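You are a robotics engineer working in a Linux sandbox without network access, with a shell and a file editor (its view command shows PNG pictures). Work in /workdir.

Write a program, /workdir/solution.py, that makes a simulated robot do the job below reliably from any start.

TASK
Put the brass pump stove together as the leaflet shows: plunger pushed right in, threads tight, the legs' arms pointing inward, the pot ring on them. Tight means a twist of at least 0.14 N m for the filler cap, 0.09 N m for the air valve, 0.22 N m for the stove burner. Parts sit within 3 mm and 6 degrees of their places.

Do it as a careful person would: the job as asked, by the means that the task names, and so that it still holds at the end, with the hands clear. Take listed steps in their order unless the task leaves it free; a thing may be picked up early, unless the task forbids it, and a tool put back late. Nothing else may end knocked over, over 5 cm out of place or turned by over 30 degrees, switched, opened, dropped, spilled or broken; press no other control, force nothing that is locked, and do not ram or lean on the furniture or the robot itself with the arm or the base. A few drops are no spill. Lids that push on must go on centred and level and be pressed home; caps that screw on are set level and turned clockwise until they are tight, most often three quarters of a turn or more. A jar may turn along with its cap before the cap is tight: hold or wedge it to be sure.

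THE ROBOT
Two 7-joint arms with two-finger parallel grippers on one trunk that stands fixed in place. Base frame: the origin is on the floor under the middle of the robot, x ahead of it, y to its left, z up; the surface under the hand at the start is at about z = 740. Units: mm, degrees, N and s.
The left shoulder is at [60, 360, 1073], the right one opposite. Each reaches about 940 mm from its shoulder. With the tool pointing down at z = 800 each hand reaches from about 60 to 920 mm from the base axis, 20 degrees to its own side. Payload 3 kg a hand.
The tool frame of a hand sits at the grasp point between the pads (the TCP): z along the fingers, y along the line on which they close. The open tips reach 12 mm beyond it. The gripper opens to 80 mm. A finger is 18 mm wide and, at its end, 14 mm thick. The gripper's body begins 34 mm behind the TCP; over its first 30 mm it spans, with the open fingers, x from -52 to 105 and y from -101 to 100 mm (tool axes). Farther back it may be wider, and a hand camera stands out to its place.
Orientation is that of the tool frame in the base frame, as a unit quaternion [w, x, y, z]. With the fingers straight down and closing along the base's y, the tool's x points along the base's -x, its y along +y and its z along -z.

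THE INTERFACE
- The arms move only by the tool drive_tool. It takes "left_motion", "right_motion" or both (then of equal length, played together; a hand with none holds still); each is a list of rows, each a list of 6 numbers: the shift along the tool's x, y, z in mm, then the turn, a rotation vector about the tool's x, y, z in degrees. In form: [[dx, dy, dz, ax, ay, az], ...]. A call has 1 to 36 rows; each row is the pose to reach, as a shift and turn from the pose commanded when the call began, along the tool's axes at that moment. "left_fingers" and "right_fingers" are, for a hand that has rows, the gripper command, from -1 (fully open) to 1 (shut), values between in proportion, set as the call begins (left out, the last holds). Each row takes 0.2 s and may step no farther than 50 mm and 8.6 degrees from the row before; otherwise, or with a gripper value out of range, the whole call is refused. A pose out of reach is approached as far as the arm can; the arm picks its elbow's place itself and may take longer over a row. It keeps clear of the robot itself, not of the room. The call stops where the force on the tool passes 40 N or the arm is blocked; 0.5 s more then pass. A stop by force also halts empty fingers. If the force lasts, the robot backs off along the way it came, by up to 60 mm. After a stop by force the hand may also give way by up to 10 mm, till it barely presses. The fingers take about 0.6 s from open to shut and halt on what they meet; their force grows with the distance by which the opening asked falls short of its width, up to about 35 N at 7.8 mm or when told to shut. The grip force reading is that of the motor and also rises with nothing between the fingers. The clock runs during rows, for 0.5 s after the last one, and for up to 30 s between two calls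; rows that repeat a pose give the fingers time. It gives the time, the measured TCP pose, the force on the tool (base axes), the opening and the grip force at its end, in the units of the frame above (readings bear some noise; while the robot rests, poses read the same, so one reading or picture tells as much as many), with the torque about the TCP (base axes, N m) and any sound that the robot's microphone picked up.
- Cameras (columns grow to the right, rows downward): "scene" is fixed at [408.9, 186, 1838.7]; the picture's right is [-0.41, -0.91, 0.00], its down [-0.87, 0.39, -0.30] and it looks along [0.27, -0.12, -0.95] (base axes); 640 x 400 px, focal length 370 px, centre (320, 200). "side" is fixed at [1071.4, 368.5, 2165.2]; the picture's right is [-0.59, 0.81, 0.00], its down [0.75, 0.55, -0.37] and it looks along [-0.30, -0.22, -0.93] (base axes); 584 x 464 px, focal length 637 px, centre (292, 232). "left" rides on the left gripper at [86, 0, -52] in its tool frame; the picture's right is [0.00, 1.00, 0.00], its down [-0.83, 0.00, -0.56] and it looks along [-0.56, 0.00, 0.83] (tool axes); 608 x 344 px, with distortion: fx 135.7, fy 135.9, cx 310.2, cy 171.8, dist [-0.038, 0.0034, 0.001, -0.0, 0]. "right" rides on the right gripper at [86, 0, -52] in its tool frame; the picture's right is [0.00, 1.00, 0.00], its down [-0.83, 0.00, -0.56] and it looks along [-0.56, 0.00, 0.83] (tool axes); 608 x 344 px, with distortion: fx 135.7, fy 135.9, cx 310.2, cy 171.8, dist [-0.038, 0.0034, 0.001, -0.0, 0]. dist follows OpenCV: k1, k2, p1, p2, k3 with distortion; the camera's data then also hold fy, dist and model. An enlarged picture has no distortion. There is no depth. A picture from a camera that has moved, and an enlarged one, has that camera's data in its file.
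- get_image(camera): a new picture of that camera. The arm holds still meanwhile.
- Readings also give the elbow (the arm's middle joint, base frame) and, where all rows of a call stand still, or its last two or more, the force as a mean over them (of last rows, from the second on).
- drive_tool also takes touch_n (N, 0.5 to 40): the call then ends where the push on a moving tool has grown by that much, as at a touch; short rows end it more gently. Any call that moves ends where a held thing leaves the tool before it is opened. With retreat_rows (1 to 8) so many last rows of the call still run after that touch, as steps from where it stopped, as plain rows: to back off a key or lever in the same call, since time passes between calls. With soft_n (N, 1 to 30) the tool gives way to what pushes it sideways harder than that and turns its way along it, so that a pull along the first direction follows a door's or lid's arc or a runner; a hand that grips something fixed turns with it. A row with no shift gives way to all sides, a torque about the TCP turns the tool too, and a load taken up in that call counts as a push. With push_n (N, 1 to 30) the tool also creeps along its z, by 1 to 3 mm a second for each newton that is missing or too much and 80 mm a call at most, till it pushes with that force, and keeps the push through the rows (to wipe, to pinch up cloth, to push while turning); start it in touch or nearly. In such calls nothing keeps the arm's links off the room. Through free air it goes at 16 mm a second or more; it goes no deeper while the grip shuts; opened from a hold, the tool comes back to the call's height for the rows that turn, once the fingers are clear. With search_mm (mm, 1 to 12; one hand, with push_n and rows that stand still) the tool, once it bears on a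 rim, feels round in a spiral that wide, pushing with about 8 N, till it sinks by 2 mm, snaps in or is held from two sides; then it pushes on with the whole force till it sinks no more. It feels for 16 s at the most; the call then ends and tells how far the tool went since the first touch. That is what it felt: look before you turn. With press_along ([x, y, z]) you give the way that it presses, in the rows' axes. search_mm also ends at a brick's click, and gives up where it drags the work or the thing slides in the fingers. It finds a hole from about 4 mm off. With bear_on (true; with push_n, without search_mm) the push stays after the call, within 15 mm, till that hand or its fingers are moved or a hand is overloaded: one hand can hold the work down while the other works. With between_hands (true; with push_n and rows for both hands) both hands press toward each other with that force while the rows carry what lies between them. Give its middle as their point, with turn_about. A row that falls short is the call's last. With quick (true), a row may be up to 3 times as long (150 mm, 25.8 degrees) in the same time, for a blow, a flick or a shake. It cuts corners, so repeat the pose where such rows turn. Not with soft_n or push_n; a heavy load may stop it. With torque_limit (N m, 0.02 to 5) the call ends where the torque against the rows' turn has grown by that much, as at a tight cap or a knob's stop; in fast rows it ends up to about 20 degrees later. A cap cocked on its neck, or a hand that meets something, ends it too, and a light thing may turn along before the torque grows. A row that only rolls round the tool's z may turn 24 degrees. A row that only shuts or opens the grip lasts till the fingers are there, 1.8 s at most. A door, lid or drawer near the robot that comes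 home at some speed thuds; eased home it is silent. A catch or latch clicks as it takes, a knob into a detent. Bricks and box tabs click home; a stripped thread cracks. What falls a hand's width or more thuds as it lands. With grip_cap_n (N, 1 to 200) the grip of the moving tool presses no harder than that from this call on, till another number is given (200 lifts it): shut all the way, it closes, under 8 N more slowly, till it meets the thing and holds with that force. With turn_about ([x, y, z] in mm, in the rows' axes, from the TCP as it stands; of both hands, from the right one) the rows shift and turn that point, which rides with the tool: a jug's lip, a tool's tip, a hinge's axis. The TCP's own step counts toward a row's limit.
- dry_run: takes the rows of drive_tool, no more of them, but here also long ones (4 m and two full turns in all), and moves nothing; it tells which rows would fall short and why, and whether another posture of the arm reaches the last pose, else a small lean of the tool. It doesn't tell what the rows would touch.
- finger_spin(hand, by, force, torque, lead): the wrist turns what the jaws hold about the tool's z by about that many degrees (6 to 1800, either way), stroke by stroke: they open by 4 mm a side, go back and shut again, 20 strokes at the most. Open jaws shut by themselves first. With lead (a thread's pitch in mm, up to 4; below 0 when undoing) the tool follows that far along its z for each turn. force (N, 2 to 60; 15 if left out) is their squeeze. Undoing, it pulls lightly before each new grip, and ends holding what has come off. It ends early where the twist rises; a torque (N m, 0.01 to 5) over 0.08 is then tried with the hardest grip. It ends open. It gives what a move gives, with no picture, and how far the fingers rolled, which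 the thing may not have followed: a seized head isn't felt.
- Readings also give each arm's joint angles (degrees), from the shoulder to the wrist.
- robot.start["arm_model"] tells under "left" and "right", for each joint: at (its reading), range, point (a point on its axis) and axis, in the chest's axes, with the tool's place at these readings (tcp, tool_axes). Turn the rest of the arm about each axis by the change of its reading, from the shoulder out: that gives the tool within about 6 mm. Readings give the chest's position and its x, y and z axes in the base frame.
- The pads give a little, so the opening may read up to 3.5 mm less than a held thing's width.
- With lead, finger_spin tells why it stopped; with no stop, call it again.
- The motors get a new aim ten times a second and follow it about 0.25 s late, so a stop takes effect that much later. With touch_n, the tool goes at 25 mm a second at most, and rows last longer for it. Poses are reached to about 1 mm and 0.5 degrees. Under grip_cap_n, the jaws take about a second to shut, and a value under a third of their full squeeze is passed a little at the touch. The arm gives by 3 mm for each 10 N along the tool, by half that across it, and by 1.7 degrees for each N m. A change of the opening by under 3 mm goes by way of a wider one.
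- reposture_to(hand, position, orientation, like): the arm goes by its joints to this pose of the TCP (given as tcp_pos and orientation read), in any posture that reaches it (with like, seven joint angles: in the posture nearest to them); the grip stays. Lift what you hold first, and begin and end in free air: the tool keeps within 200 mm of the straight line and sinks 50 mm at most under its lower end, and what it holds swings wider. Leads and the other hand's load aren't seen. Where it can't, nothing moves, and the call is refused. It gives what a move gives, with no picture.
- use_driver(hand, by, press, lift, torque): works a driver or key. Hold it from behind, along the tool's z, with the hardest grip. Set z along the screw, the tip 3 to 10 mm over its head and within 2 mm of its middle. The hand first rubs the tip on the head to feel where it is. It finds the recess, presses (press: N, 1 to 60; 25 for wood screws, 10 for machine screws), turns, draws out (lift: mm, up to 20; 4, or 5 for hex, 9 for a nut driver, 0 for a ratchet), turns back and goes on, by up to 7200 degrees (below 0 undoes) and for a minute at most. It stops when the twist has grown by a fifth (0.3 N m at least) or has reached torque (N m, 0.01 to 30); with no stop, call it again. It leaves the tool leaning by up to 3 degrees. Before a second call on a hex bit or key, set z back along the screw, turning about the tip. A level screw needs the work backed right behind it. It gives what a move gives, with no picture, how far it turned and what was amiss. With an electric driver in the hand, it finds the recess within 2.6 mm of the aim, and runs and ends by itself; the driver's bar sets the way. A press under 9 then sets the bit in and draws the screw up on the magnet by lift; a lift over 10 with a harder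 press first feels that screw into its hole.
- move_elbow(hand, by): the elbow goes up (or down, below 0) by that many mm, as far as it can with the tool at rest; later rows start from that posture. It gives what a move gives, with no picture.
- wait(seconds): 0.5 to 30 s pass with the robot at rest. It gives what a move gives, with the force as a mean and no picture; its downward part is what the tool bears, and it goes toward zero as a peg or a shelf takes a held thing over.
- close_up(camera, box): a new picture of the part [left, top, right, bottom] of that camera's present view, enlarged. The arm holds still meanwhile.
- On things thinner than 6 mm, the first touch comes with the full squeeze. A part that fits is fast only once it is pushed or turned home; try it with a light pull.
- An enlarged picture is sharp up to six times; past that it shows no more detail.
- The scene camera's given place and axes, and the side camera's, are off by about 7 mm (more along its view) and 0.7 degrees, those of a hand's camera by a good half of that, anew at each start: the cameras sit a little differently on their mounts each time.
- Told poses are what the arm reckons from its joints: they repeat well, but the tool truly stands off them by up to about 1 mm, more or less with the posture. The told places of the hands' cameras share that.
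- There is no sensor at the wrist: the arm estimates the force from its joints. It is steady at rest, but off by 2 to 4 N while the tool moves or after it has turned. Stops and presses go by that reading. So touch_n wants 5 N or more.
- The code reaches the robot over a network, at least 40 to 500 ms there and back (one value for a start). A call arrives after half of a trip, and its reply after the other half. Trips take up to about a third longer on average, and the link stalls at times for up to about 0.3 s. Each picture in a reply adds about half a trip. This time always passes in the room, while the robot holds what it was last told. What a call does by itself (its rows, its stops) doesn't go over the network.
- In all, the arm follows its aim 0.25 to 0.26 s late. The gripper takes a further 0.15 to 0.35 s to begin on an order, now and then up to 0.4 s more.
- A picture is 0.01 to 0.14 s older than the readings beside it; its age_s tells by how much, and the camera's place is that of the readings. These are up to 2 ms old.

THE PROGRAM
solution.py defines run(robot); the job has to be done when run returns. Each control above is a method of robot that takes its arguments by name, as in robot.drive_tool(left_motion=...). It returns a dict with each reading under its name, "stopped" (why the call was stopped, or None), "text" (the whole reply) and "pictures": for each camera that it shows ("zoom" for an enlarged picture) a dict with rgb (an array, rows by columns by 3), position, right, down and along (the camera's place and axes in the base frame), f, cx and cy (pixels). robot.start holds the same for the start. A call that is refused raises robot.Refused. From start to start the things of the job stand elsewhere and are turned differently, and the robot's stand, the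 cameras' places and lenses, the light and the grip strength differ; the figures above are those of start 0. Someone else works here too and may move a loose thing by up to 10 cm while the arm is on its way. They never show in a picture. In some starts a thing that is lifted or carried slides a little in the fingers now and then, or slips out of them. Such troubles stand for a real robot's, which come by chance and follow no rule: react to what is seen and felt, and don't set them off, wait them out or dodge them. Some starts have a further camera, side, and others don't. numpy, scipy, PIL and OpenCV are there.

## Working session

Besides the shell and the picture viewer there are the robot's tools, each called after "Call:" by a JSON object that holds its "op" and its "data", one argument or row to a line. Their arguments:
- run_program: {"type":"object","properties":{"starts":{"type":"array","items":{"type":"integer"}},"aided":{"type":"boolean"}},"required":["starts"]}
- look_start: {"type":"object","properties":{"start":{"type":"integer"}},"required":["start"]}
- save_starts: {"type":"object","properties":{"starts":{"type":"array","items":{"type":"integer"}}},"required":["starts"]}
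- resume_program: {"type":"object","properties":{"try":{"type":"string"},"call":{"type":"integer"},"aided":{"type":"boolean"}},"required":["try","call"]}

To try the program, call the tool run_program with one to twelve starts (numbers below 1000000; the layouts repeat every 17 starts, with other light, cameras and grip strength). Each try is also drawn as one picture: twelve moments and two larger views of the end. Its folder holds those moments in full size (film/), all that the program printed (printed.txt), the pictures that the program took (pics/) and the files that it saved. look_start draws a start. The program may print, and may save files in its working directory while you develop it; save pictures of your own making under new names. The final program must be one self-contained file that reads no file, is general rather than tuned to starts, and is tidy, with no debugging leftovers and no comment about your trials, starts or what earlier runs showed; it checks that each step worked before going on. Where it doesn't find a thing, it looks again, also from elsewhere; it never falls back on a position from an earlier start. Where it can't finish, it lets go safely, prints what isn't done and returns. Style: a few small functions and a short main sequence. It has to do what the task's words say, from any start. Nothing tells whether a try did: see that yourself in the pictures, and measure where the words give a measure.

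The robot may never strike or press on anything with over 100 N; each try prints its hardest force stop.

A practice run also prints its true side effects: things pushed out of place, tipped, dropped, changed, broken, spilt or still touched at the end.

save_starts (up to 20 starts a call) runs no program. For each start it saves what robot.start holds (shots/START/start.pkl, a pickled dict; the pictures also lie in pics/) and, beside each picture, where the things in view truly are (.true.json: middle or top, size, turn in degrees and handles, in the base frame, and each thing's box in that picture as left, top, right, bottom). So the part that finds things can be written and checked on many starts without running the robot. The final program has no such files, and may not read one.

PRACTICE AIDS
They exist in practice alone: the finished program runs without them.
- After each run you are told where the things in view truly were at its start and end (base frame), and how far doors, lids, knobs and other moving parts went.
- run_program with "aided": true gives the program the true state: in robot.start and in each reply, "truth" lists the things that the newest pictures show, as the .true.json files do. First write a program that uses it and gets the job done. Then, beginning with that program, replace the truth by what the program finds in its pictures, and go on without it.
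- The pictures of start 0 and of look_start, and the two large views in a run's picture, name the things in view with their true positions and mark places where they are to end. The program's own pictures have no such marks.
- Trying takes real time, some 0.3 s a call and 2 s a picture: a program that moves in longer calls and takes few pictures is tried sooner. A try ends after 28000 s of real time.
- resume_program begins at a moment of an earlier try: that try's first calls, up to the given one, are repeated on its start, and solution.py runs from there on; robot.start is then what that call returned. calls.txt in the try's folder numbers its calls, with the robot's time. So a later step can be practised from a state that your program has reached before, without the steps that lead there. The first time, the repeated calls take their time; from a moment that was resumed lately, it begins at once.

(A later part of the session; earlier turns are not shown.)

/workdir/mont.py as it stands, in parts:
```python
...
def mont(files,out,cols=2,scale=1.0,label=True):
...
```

Call:
{"op": "run_program", "data": {
  "starts": [0,1,2,4,5,7,9,11,12,13,14,16],
  "aided": true
}}

```text
start 0: the program ran to its end; ended at 30 s after 46 calls; force stops 0; side effects: none; picture: runs/007_start0/film.png
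truly, at the start (base frame, mm): brass stove tank middle [867.0, 7.0, 798.0], turned -66.0 degrees; pump plunger middle [651.0, -306.0, 773.0], turned -180.0 degrees; spirit dish middle [664.0, -95.0, 746.0], turned -141.0 degrees; flame ring middle [730.0, -300.0, 761.0], turned -90.0 degrees; flame spreader middle [740.0, -218.0, 760.0], turned 99.0 degrees; stove leg middle [824.0, -280.0, 838.0], turned 0.0 degrees; stove leg middle [824.0, -340.0, 838.0], turned 0.0 degrees; stove leg middle [824.0, -400.0, 838.0], turned 0.0 degrees; pot ring middle [810.0, 305.0, 768.0], turned -101.0 degrees; filler cap middle [689.0, 467.0, 756.0], turned -123.0 degrees; air valve middle [710.0, 51.0, 754.0], turned 109.0 degrees; stove burner middle [598.0, 10.0, 774.0], turned 166.0 degrees; burner board middle [745.0, -300.0, 761.0], turned -90.0 degrees; grate board middle [766.0, 313.0, 752.0], turned -101.0 degrees
truly, at the end (base frame, mm): brass stove tank middle [867.0, 7.0, 798.0], turned -66.0 degrees; pump plunger middle [651.0, -306.0, 773.0], turned -180.0 degrees; spirit dish middle [664.0, -95.0, 746.0], turned -141.0 degrees; flame ring middle [730.0, -300.0, 761.0], turned -90.0 degrees; flame spreader middle [740.0, -218.0, 760.0], turned 99.0 degrees; stove leg middle [824.0, -280.0, 838.0], turned 0.0 degrees; stove leg middle [824.0, -340.0, 838.0], turned 0.0 degrees; stove leg middle [824.0, -400.0, 838.0], turned 0.0 degrees; pot ring middle [810.0, 305.0, 768.0], turned -101.0 degrees; filler cap middle [689.0, 467.0, 756.0], turned -123.0 degrees; air valve middle [710.0, 51.0, 754.0], turned 109.0 degrees; stove burner middle [598.0, 10.0, 774.0], turned 166.0 degrees; burner board middle [745.0, -300.0, 761.0], turned -90.0 degrees
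move left [ 802.  230. 1078.] None [-0.4 -0.2 -2.2]
move right [ 644.  -82. 1078.] None [0.3 1.4 1.6]
real 37.777714252471924

start 1: the program ran to its end; ended at 23 s after 46 calls; force stops 0; side effects: none; picture: runs/007_start1/film.png
truly, at the start (base frame, mm): brass stove tank middle [776.0, 99.0, 798.0], turned -108.0 degrees; pump plunger middle [661.0, -214.0, 773.0], turned -173.0 degrees; spirit dish middle [645.0, 367.0, 758.0], turned 142.0 degrees; flame ring middle [742.0, -172.0, 761.0], turned 92.0 degrees; flame spreader middle [827.0, -113.0, 760.0], turned -28.0 degrees; stove leg middle [831.0, -168.0, 838.0], turned 7.0 degrees; stove leg middle [838.0, -228.0, 838.0], turned 7.0 degrees; stove leg middle [845.0, -288.0, 838.0], turned 7.0 degrees; pot ring middle [777.0, 392.0, 768.0], turned -99.0 degrees; filler cap middle [572.0, 357.0, 751.0], turned 50.0 degrees; air valve middle [754.0, 504.0, 766.0], turned -10.0 degrees; stove burner middle [644.0, -312.0, 786.0], turned 111.0 degrees; burner board middle [754.0, -198.0, 761.0], turned -83.0 degrees; grate board middle [732.0, 399.0, 752.0], turned -99.0 degrees
truly, at the end (base frame, mm): brass stove tank middle [776.0, 99.0, 798.0], turned -108.0 degrees; pump plunger middle [661.0, -214.0, 773.0], turned -173.0 degrees; spirit dish middle [645.0, 367.0, 758.0], turned 142.0 degrees; flame ring middle [742.0, -172.0, 761.0], turned 92.0 degrees; flame spreader middle [827.0, -113.0, 760.0], turned -28.0 degrees; stove leg middle [831.0, -168.0, 838.0], turned 7.0 degrees; stove leg middle [838.0, -228.0, 838.0], turned 7.0 degrees; stove leg middle [845.0, -288.0, 838.0], turned 7.0 degrees; pot ring middle [777.0, 392.0, 768.0], turned -99.0 degrees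; filler cap middle [572.0, 357.0, 751.0], turned 50.0 degrees; air valve middle [754.0, 504.0, 766.0], turned -10.0 degrees; stove burner middle [644.0, -312.0, 786.0], turned 111.0 degrees; burner board middle [754.0, -198.0, 761.0], turned -83.0 degrees
move right [ 651. -340. 1078.] None [ 1.1  1.2 -1.6]
real 35.41791105270386

start 2: the program ran to its end; ended at 27 s after 46 calls; force stops 0; side effects: none; picture: runs/007_start2/film.png
truly, at the start (base frame, mm): brass stove tank middle [776.0, 10.0, 798.0], turned 86.0 degrees; pump plunger middle [663.0, -333.0, 773.0], turned -170.0 degrees; spirit dish middle [603.0, 270.0, 746.0], turned 17.0 degrees; flame ring middle [741.0, -314.0, 761.0], turned -80.0 degrees; flame spreader middle [901.0, -246.0, 748.0], turned 51.0 degrees; stove leg middle [830.0, -279.0, 838.0], turned 10.0 degrees; stove leg middle [840.0, -338.0, 838.0], turned 10.0 degrees; stove leg middle [850.0, -397.0, 838.0], turned 10.0 degrees; pot ring middle [810.0, 280.0, 768.0], turned -90.0 degrees; filler cap middle [676.0, 445.0, 751.0], turned -17.0 degrees; air valve middle [921.0, 236.0, 754.0], turned -84.0 degrees; stove burner middle [627.0, 12.0, 774.0], turned 105.0 degrees; grate board middle [765.0, 280.0, 752.0], turned -90.0 degrees; burner board middle [755.0, -311.0, 761.0], turned -80.0 degrees
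truly, at the end (base frame, mm): brass stove tank middle [776.0, 10.0, 798.0], turned 86.0 degrees; pump plunger middle [663.0, -333.0, 773.0], turned -170.0 degrees; spirit dish middle [603.0, 270.0, 746.0], turned 17.0 degrees; flame ring middle [741.0, -314.0, 761.0], turned -80.0 degrees; flame spreader middle [901.0, -246.0, 748.0], turned 51.0 degrees; stove leg middle [830.0, -279.0, 838.0], turned 10.0 degrees; stove leg middle [840.0, -338.0, 838.0], turned 10.0 degrees; stove leg middle [850.0, -397.0, 838.0], turned 10.0 degrees; pot ring middle [810.0, 280.0, 768.0], turned -90.0 degrees; filler cap middle [676.0, 445.0, 751.0], turned -17.0 degrees; air valve middle [921.0, 236.0, 754.0], turned -84.0 degrees; stove burner middle [627.0, 12.0, 774.0], turned 105.0 degrees; burner board middle [755.0, -311.0, 761.0], turned -80.0 degrees
real 28.01206111907959

start 4: the program ran to its end; ended at 25 s after 46 calls; force stops 0; side effects: none; picture: runs/007_start4/film.png
truly, at the start (base frame, mm): brass stove tank middle [701.0, 39.0, 798.0], turned 138.0 degrees; pump plunger middle [651.0, -255.0, 773.0], turned -180.0 degrees; spirit dish middle [645.0, 437.0, 758.0], turned 170.0 degrees; flame ring middle [730.0, -250.0, 761.0], turned -90.0 degrees; flame spreader middle [600.0, -160.0, 755.0], turned -70.0 degrees; stove leg middle [824.0, -230.0, 838.0], turned 0.0 degrees; stove leg middle [824.0, -290.0, 838.0], turned 0.0 degrees; stove leg middle [824.0, -350.0, 838.0], turned 0.0 degrees; pot ring middle [799.0, 352.0, 768.0], turned -92.0 degrees; filler cap middle [803.0, 233.0, 763.0], turned 133.0 degrees; air valve middle [921.0, 293.0, 754.0], turned 151.0 degrees; stove burner middle [877.0, -149.0, 786.0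], turned -157.0 degrees; burner board middle [745.0, -250.0, 761.0], turned -90.0 degrees
truly, at the end (base frame, mm): brass stove tank middle [701.0, 39.0, 798.0], turned 138.0 degrees; pump plunger middle [651.0, -255.0, 773.0], turned -180.0 degrees; spirit dish middle [645.0, 437.0, 758.0], turned 170.0 degrees; flame ring middle [730.0, -250.0, 761.0], turned -90.0 degrees; flame spreader middle [600.0, -160.0, 755.0], turned -70.0 degrees; stove leg middle [824.0, -230.0, 838.0], turned 0.0 degrees; stove leg middle [824.0, -290.0, 838.0], turned 0.0 degrees; stove leg middle [824.0, -350.0, 838.0], turned 0.0 degrees; pot ring middle [799.0, 352.0, 768.0], turned -92.0 degrees; filler cap middle [803.0, 233.0, 763.0], turned 133.0 degrees; air valve middle [921.0, 293.0, 754.0], turned 151.0 degrees; stove burner middle [877.0, -149.0, 786.0], turned -157.0 degrees; burner board middle [745.0, -250.0, 761.0], turned -90.0 degrees
real 34.66942811012268

start 5: the program ran to its end; ended at 22 s after 46 calls; force stops 0; side effects: none; picture: runs/007_start5/film.png
truly, at the start (base frame, mm): brass stove tank middle [866.0, -7.0, 798.0], turned -78.0 degrees; pump plunger middle [653.0, -304.0, 773.0], turned -175.0 degrees; spirit dish middle [618.0, 251.0, 753.0], turned -165.0 degrees; flame ring middle [707.0, -201.0, 761.0], turned -36.0 degrees; flame spreader middle [692.0, -62.0, 748.0], turned 132.0 degrees; stove leg middle [824.0, -265.0, 838.0], turned 5.0 degrees; stove leg middle [829.0, -325.0, 838.0], turned 5.0 degrees; stove leg middle [834.0, -385.0, 838.0], turned 5.0 degrees; pot ring middle [810.0, 280.0, 768.0], turned -90.0 degrees; filler cap middle [595.0, 373.0, 751.0], turned -52.0 degrees; air valve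 middle [752.0, 431.0, 754.0], turned 79.0 degrees; stove burner middle [659.0, 1.0, 760.0], turned -147.0 degrees; burner board middle [747.0, -291.0, 761.0], turned -85.0 degrees
truly, at the end (base frame, mm): brass stove tank middle [866.0, -7.0, 798.0], turned -78.0 degrees; pump plunger middle [653.0, -304.0, 773.0], turned -175.0 degrees; spirit dish middle [618.0, 251.0, 753.0], turned -165.0 degrees; flame ring middle [707.0, -201.0, 761.0], turned -36.0 degrees; flame spreader middle [692.0, -62.0, 748.0], turned 132.0 degrees; stove leg middle [824.0, -265.0, 838.0], turned 5.0 degrees; stove leg middle [829.0, -325.0, 838.0], turned 5.0 degrees; stove leg middle [834.0, -385.0, 838.0], turned 5.0 degrees; pot ring middle [810.0, 280.0, 768.0], turned -90.0 degrees; filler cap middle [595.0, 373.0, 751.0], turned -52.0 degrees; air valve middle [752.0, 431.0, 754.0], turned 79.0 degrees; stove burner middle [659.0, 1.0, 760.0], turned -147.0 degrees; burner board middle [747.0, -291.0, 761.0], turned -85.0 degrees
move left [ 644.   82. 1078.] None [-0.8 -1.1  1.8]
real 32.60290575027466

start 7: the program ran to its end; ended at 42 s after 46 calls; force stops 0; side effects: none; picture: runs/007_start7/film.png
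truly, at the start (base frame, mm): brass stove tank middle [865.0, 10.0, 798.0], turned -90.0 degrees; pump plunger middle [649.0, -307.0, 773.0], turned -178.0 degrees; spirit dish middle [633.0, 99.0, 746.0], turned 39.0 degrees; flame ring middle [728.0, -299.0, 761.0], turned -88.0 degrees; flame spreader middle [660.0, -77.0, 748.0], turned 142.0 degrees; stove leg middle [822.0, -276.0, 838.0], turned 2.0 degrees; stove leg middle [823.0, -336.0, 838.0], turned 2.0 degrees; stove leg middle [825.0, -396.0, 838.0], turned 2.0 degrees; pot ring middle [799.0, 288.0, 768.0], turned -90.0 degrees; filler cap middle [760.0, 155.0, 757.0], turned 71.0 degrees; air valve middle [572.0, 221.0, 754.0], turned 66.0 degrees; stove burner middle [733.0, -97.0, 774.0], turned -152.0 degrees; grate board middle [754.0, 288.0, 752.0], turned -90.0 degrees; burner board middle [743.0, -298.0, 761.0], turned -88.0 degrees
truly, at the end (base frame, mm): brass stove tank middle [865.0, 10.0, 798.0], turned -90.0 degrees; pump plunger middle [649.0, -307.0, 773.0], turned -178.0 degrees; spirit dish middle [633.0, 99.0, 746.0], turned 39.0 degrees; flame ring middle [728.0, -299.0, 761.0], turned -88.0 degrees; flame spreader middle [660.0, -77.0, 748.0], turned 142.0 degrees; stove leg middle [822.0, -276.0, 838.0], turned 2.0 degrees; stove leg middle [823.0, -336.0, 838.0], turned 2.0 degrees; stove leg middle [825.0, -396.0, 838.0], turned 2.0 degrees; pot ring middle [799.0, 288.0, 768.0], turned -90.0 degrees; filler cap middle [760.0, 155.0, 757.0], turned 71.0 degrees; air valve middle [572.0, 221.0, 754.0], turned 66.0 degrees; stove burner middle [733.0, -97.0, 774.0], turned -152.0 degrees; burner board middle [743.0, -298.0, 761.0], turned -88.0 degrees
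move left [ 400.  340. 1080.] None [1.  1.9 1.8]
real 41.558162212371826

start 9: the program ran to its end; ended at 36 s after 46 calls; force stops 0; side effects: none; picture: runs/007_start9/film.png
truly, at the start (base frame, mm): brass stove tank middle [850.0, -20.0, 798.0], turned 31.0 degrees; pump plunger middle [651.0, -306.0, 773.0], turned -180.0 degrees; spirit dish middle [630.0, -37.0, 746.0], turned -118.0 degrees; flame ring middle [747.0, -222.0, 761.0], turned 115.0 degrees; flame spreader middle [731.0, -470.0, 748.0], turned -36.0 degrees; stove leg middle [824.0, -280.0, 838.0], turned 0.0 degrees; stove leg middle [824.0, -340.0, 838.0], turned 0.0 degrees; stove leg middle [824.0, -400.0, 838.0], turned 0.0 degrees; pot ring middle [773.0, 267.0, 768.0], turned -93.0 degrees; filler cap middle [664.0, 440.0, 751.0], turned -123.0 degrees; air valve middle [703.0, 138.0, 754.0], turned -144.0 degrees; stove burner middle [680.0, -483.0, 760.0], turned 172.0 degrees; grate board middle [728.0, 270.0, 752.0], turned -93.0 degrees; burner board middle [745.0, -300.0, 761.0], turned -90.0 degrees
truly, at the end (base frame, mm): brass stove tank middle [850.0, -20.0, 798.0], turned 31.0 degrees; pump plunger middle [651.0, -306.0, 773.0], turned -180.0 degrees; spirit dish middle [630.0, -37.0, 746.0], turned -118.0 degrees; flame ring middle [747.0, -222.0, 761.0], turned 115.0 degrees; flame spreader middle [731.0, -470.0, 748.0], turned -36.0 degrees; stove leg middle [824.0, -280.0, 838.0], turned 0.0 degrees; stove leg middle [824.0, -340.0, 838.0], turned 0.0 degrees; stove leg middle [824.0, -400.0, 838.0], turned 0.0 degrees; pot ring middle [773.0, 267.0, 768.0], turned -93.0 degrees; filler cap middle [664.0, 440.0, 751.0], turned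 -123.0 degrees; air valve middle [703.0, 138.0, 754.0], turned -144.0 degrees; stove burner middle [680.0, -483.0, 760.0], turned 172.0 degrees; burner board middle [745.0, -300.0, 761.0], turned -90.0 degrees
real 33.14866662025452

start 11: the program ran to its end; ended at 39 s after 46 calls; force stops 0; side effects: none; picture: runs/007_start11/film.png
truly, at the start (base frame, mm): brass stove tank middle [705.0, -2.0, 798.0], turned -3.0 degrees; pump plunger middle [651.0, -256.0, 773.0], turned -180.0 degrees; spirit dish middle [585.0, 286.0, 746.0], turned -112.0 degrees; flame ring middle [801.0, -150.0, 761.0], turned 100.0 degrees; flame spreader middle [928.0, -228.0, 748.0], turned -72.0 degrees; stove leg middle [824.0, -230.0, 838.0], turned 0.0 degrees; stove leg middle [824.0, -290.0, 838.0], turned 0.0 degrees; stove leg middle [824.0, -350.0, 838.0], turned 0.0 degrees; pot ring middle [865.0, 207.0, 756.0], turned -86.0 degrees; filler cap middle [591.0, 434.0, 751.0], turned -84.0 degrees; air valve middle [873.0, 65.0, 754.0], turned 14.0 degrees; stove burner middle [775.0, -402.0, 774.0], turned -162.0 degrees; burner board middle [745.0, -250.0, 761.0], turned -90.0 degrees; grate board middle [777.0, 331.0, 752.0], turned -88.0 degrees
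truly, at the end (base frame, mm): brass stove tank middle [705.0, -2.0, 798.0], turned -3.0 degrees; pump plunger middle [651.0, -256.0, 773.0], turned -180.0 degrees; spirit dish middle [585.0, 286.0, 746.0], turned -112.0 degrees; flame ring middle [801.0, -150.0, 761.0], turned 100.0 degrees; flame spreader middle [928.0, -228.0, 748.0], turned -72.0 degrees; stove leg middle [824.0, -230.0, 838.0], turned 0.0 degrees; stove leg middle [824.0, -290.0, 838.0], turned 0.0 degrees; stove leg middle [824.0, -350.0, 838.0], turned 0.0 degrees; pot ring middle [865.0, 207.0, 756.0], turned -86.0 degrees; filler cap middle [591.0, 434.0, 751.0], turned -84.0 degrees; air valve middle [873.0, 65.0, 754.0], turned 14.0 degrees; stove burner middle [775.0, -402.0, 774.0], turned -162.0 degrees; burner board middle [745.0, -250.0, 761.0], turned -90.0 degrees
move right [ 651. -340. 1078.] None [ 2.2  1.1 -1.2]
real 41.7554829120636

start 12: the program ran to its end; ended at 44 s after 46 calls; force stops 0; side effects: none; picture: runs/007_start12/film.png
truly, at the start (base frame, mm): brass stove tank middle [790.0, -69.0, 798.0], turned 179.0 degrees; pump plunger middle [651.0, -306.0, 773.0], turned -180.0 degrees; spirit dish middle [638.0, -40.0, 746.0], turned 133.0 degrees; flame ring middle [721.0, -214.0, 761.0], turned -161.0 degrees; flame spreader middle [713.0, -451.0, 748.0], turned 118.0 degrees; stove leg middle [824.0, -280.0, 838.0], turned 0.0 degrees; stove leg middle [824.0, -340.0, 838.0], turned 0.0 degrees; stove leg middle [824.0, -400.0, 838.0], turned 0.0 degrees; pot ring middle [830.0, 156.0, 758.0], turned 165.0 degrees; filler cap middle [692.0, 447.0, 751.0], turned -60.0 degrees; air valve middle [704.0, 212.0, 766.0], turned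 -22.0 degrees; stove burner middle [635.0, -88.0, 774.0], turned -108.0 degrees; burner board middle [745.0, -300.0, 761.0], turned -90.0 degrees; grate board middle [761.0, 281.0, 752.0], turned -89.0 degrees
truly, at the end (base frame, mm): brass stove tank middle [790.0, -69.0, 798.0], turned 179.0 degrees; pump plunger middle [651.0, -306.0, 773.0], turned -180.0 degrees; spirit dish middle [638.0, -40.0, 746.0], turned 133.0 degrees; flame ring middle [721.0, -214.0, 761.0], turned -161.0 degrees; flame spreader middle [713.0, -451.0, 748.0], turned 118.0 degrees; stove leg middle [824.0, -280.0, 838.0], turned 0.0 degrees; stove leg middle [824.0, -340.0, 838.0], turned 0.0 degrees; stove leg middle [824.0, -400.0, 838.0], turned 0.0 degrees; pot ring middle [830.0, 156.0, 758.0], turned 165.0 degrees; filler cap middle [692.0, 447.0, 751.0], turned -60.0 degrees; air valve middle [704.0, 212.0, 766.0], turned -22.0 degrees; stove burner middle [635.0, -88.0, 774.0], turned -108.0 degrees; burner board middle [745.0, -300.0, 761.0], turned -90.0 degrees
move right [ 644.  -82. 1078.] None [-1.5 -2.   0.1]
real 42.932066917419434

start 13: the program ran to its end; ended at 28 s after 46 calls; force stops 0; side effects: none; picture: runs/007_start13/film.png
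truly, at the start (base frame, mm): brass stove tank middle [806.0, 6.0, 798.0], turned -147.0 degrees; pump plunger middle [651.0, -306.0, 773.0], turned -180.0 degrees; spirit dish middle [702.0, 460.0, 746.0], turned 62.0 degrees; flame ring middle [730.0, -300.0, 761.0], turned -90.0 degrees; flame spreader middle [771.0, -453.0, 748.0], turned -163.0 degrees; stove leg middle [824.0, -280.0, 838.0], turned 0.0 degrees; stove leg middle [824.0, -340.0, 838.0], turned 0.0 degrees; stove leg middle [824.0, -400.0, 838.0], turned 0.0 degrees; pot ring middle [810.0, 280.0, 768.0], turned -90.0 degrees; filler cap middle [590.0, 301.0, 751.0], turned -175.0 degrees; air valve middle [574.0, 232.0, 754.0], turned -136.0 degrees; stove burner middle [689.0, -42.0, 760.0], turned 141.0 degrees; burner board middle [745.0, -300.0, 761.0], turned -90.0 degrees; grate board middle [765.0, 280.0, 752.0], turned -90.0 degrees
truly, at the end (base frame, mm): brass stove tank middle [806.0, 6.0, 798.0], turned -147.0 degrees; pump plunger middle [651.0, -306.0, 773.0], turned -180.0 degrees; spirit dish middle [702.0, 460.0, 746.0], turned 62.0 degrees; flame ring middle [730.0, -300.0, 761.0], turned -90.0 degrees; flame spreader middle [771.0, -453.0, 748.0], turned -163.0 degrees; stove leg middle [824.0, -280.0, 838.0], turned 0.0 degrees; stove leg middle [824.0, -340.0, 838.0], turned 0.0 degrees; stove leg middle [824.0, -400.0, 838.0], turned 0.0 degrees; pot ring middle [810.0, 280.0, 768.0], turned -90.0 degrees; filler cap middle [590.0, 301.0, 751.0], turned -175.0 degrees; air valve middle [574.0, 232.0, 754.0], turned -136.0 degrees; stove burner middle [689.0, -42.0, 760.0], turned 141.0 degrees; burner board middle [745.0, -300.0, 761.0], turned -90.0 degrees
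real 28.34073305130005

start 14: the program ran to its end; ended at 37 s after 46 calls; force stops 0; side effects: none; picture: runs/007_start14/film.png
truly, at the start (base frame, mm): brass stove tank middle [766.0, 48.0, 798.0], turned 138.0 degrees; pump plunger middle [653.0, -274.0, 773.0], turned -178.0 degrees; spirit dish middle [780.0, 456.0, 758.0], turned -92.0 degrees; flame ring middle [773.0, -152.0, 761.0], turned -73.0 degrees; flame spreader middle [563.0, -313.0, 748.0], turned -77.0 degrees; stove leg middle [826.0, -244.0, 838.0], turned 1.0 degrees; stove leg middle [827.0, -304.0, 838.0], turned 1.0 degrees; stove leg middle [829.0, -364.0, 838.0], turned 1.0 degrees; pot ring middle [815.0, 334.0, 768.0], turned -94.0 degrees; filler cap middle [621.0, 328.0, 757.0], turned 159.0 degrees; air valve middle [590.0, 441.0, 754.0], turned -77.0 degrees; stove burner middle [938.0, -219.0, 774.0], turned -134.0 degrees; grate board middle [771.0, 337.0, 752.0], turned -94.0 degrees; burner board middle [747.0, -266.0, 761.0], turned -89.0 degrees
truly, at the end (base frame, mm): brass stove tank middle [766.0, 48.0, 798.0], turned 138.0 degrees; pump plunger middle [653.0, -274.0, 773.0], turned -178.0 degrees; spirit dish middle [780.0, 456.0, 758.0], turned -92.0 degrees; flame ring middle [773.0, -152.0, 761.0], turned -73.0 degrees; flame spreader middle [563.0, -313.0, 748.0], turned -77.0 degrees; stove leg middle [826.0, -244.0, 838.0], turned 1.0 degrees; stove leg middle [827.0, -304.0, 838.0], turned 1.0 degrees; stove leg middle [829.0, -364.0, 838.0], turned 1.0 degrees; pot ring middle [815.0, 334.0, 768.0], turned -94.0 degrees; filler cap middle [621.0, 328.0, 757.0], turned 159.0 degrees; air valve middle [590.0, 441.0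, 754.0], turned -77.0 degrees; stove burner middle [938.0, -219.0, 774.0], turned -134.0 degrees; burner board middle [747.0, -266.0, 761.0], turned -89.0 degrees
real 32.610188007354736

start 16: the program ran to its end; ended at 36 s after 46 calls; force stops 0; side effects: none; picture: runs/007_start16/film.png
truly, at the start (base frame, mm): brass stove tank middle [800.0, -11.0, 798.0], turned 20.0 degrees; pump plunger middle [664.0, -311.0, 773.0], turned 174.0 degrees; spirit dish middle [620.0, 193.0, 758.0], turned 38.0 degrees; flame ring middle [744.0, -313.0, 761.0], turned -96.0 degrees; flame spreader middle [817.0, -483.0, 748.0], turned -92.0 degrees; stove leg middle [839.0, -302.0, 838.0], turned -6.0 degrees; stove leg middle [833.0, -362.0, 838.0], turned -6.0 degrees; stove leg middle [827.0, -422.0, 838.0], turned -6.0 degrees; pot ring middle [802.0, 262.0, 768.0], turned -97.0 degrees; filler cap middle [691.0, 440.0, 751.0], turned 48.0 degrees; air valve middle [573.0, 88.0, 754.0], turned 65.0 degrees; stove burner middle [667.0, -415.0, 786.0], turned 79.0 degrees; grate board middle [757.0, 268.0, 752.0], turned -97.0 degrees; burner board middle [758.0, -315.0, 761.0], turned -96.0 degrees
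truly, at the end (base frame, mm): brass stove tank middle [800.0, -11.0, 798.0], turned 20.0 degrees; pump plunger middle [664.0, -311.0, 773.0], turned 174.0 degrees; spirit dish middle [620.0, 193.0, 758.0], turned 38.0 degrees; flame ring middle [744.0, -313.0, 761.0], turned -96.0 degrees; flame spreader middle [817.0, -483.0, 748.0], turned -92.0 degrees; stove leg middle [839.0, -302.0, 838.0], turned -6.0 degrees; stove leg middle [833.0, -362.0, 838.0], turned -6.0 degrees; stove leg middle [827.0, -422.0, 838.0], turned -6.0 degrees; pot ring middle [802.0, 262.0, 768.0], turned -97.0 degrees; filler cap middle [691.0, 440.0, 751.0], turned 48.0 degrees; air valve middle [573.0, 88.0, 754.0], turned 65.0 degrees; stove burner middle [667.0, -415.0, 786.0], turned 79.0 degrees; burner board middle [758.0, -315.0, 761.0], turned -96.0 degrees
move left [ 400.  340. 1080.] None [2.  1.3 1.3]
real 39.38883900642395
```

```bash
cd /workdir; df -h . | tail -1; du -sh runs; python3 -c "
import pickle,numpy as np;from mont import mont
L=pickle.load(open('runs/007_start14/log.pkl','rb'))
print([t for p in L for t in p['truth'] if 'leaflet' in t['name']][0], {t['name'] for p in L for t in p['truth']})
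mont([p['rgb'][::-1,::-1].copy() for p in L if p['cam']=='right' and p['tag']!='fing'],'v/a.png',6,.52)"
```

```text
/dev/vda        252G  2.3G   79G   3% /
826M	runs
{'name': 'stove leaflet', 'centre': [1112.0, 65.0, 873.0], 'size': [420.0, 193.0, 265.0], 'yaw': -73.0, 'tilt': 0, 'foot_top_z': [740.0, 1005.0]} {'filler cap', 'air valve', 'grate board', 'spirit dish', 'brass stove tank', 'pot ring', 'burner board', 'stove burner', 'stove leg', 'flame spreader', 'flame ring', 'stove leaflet', 'pump plunger'}
```

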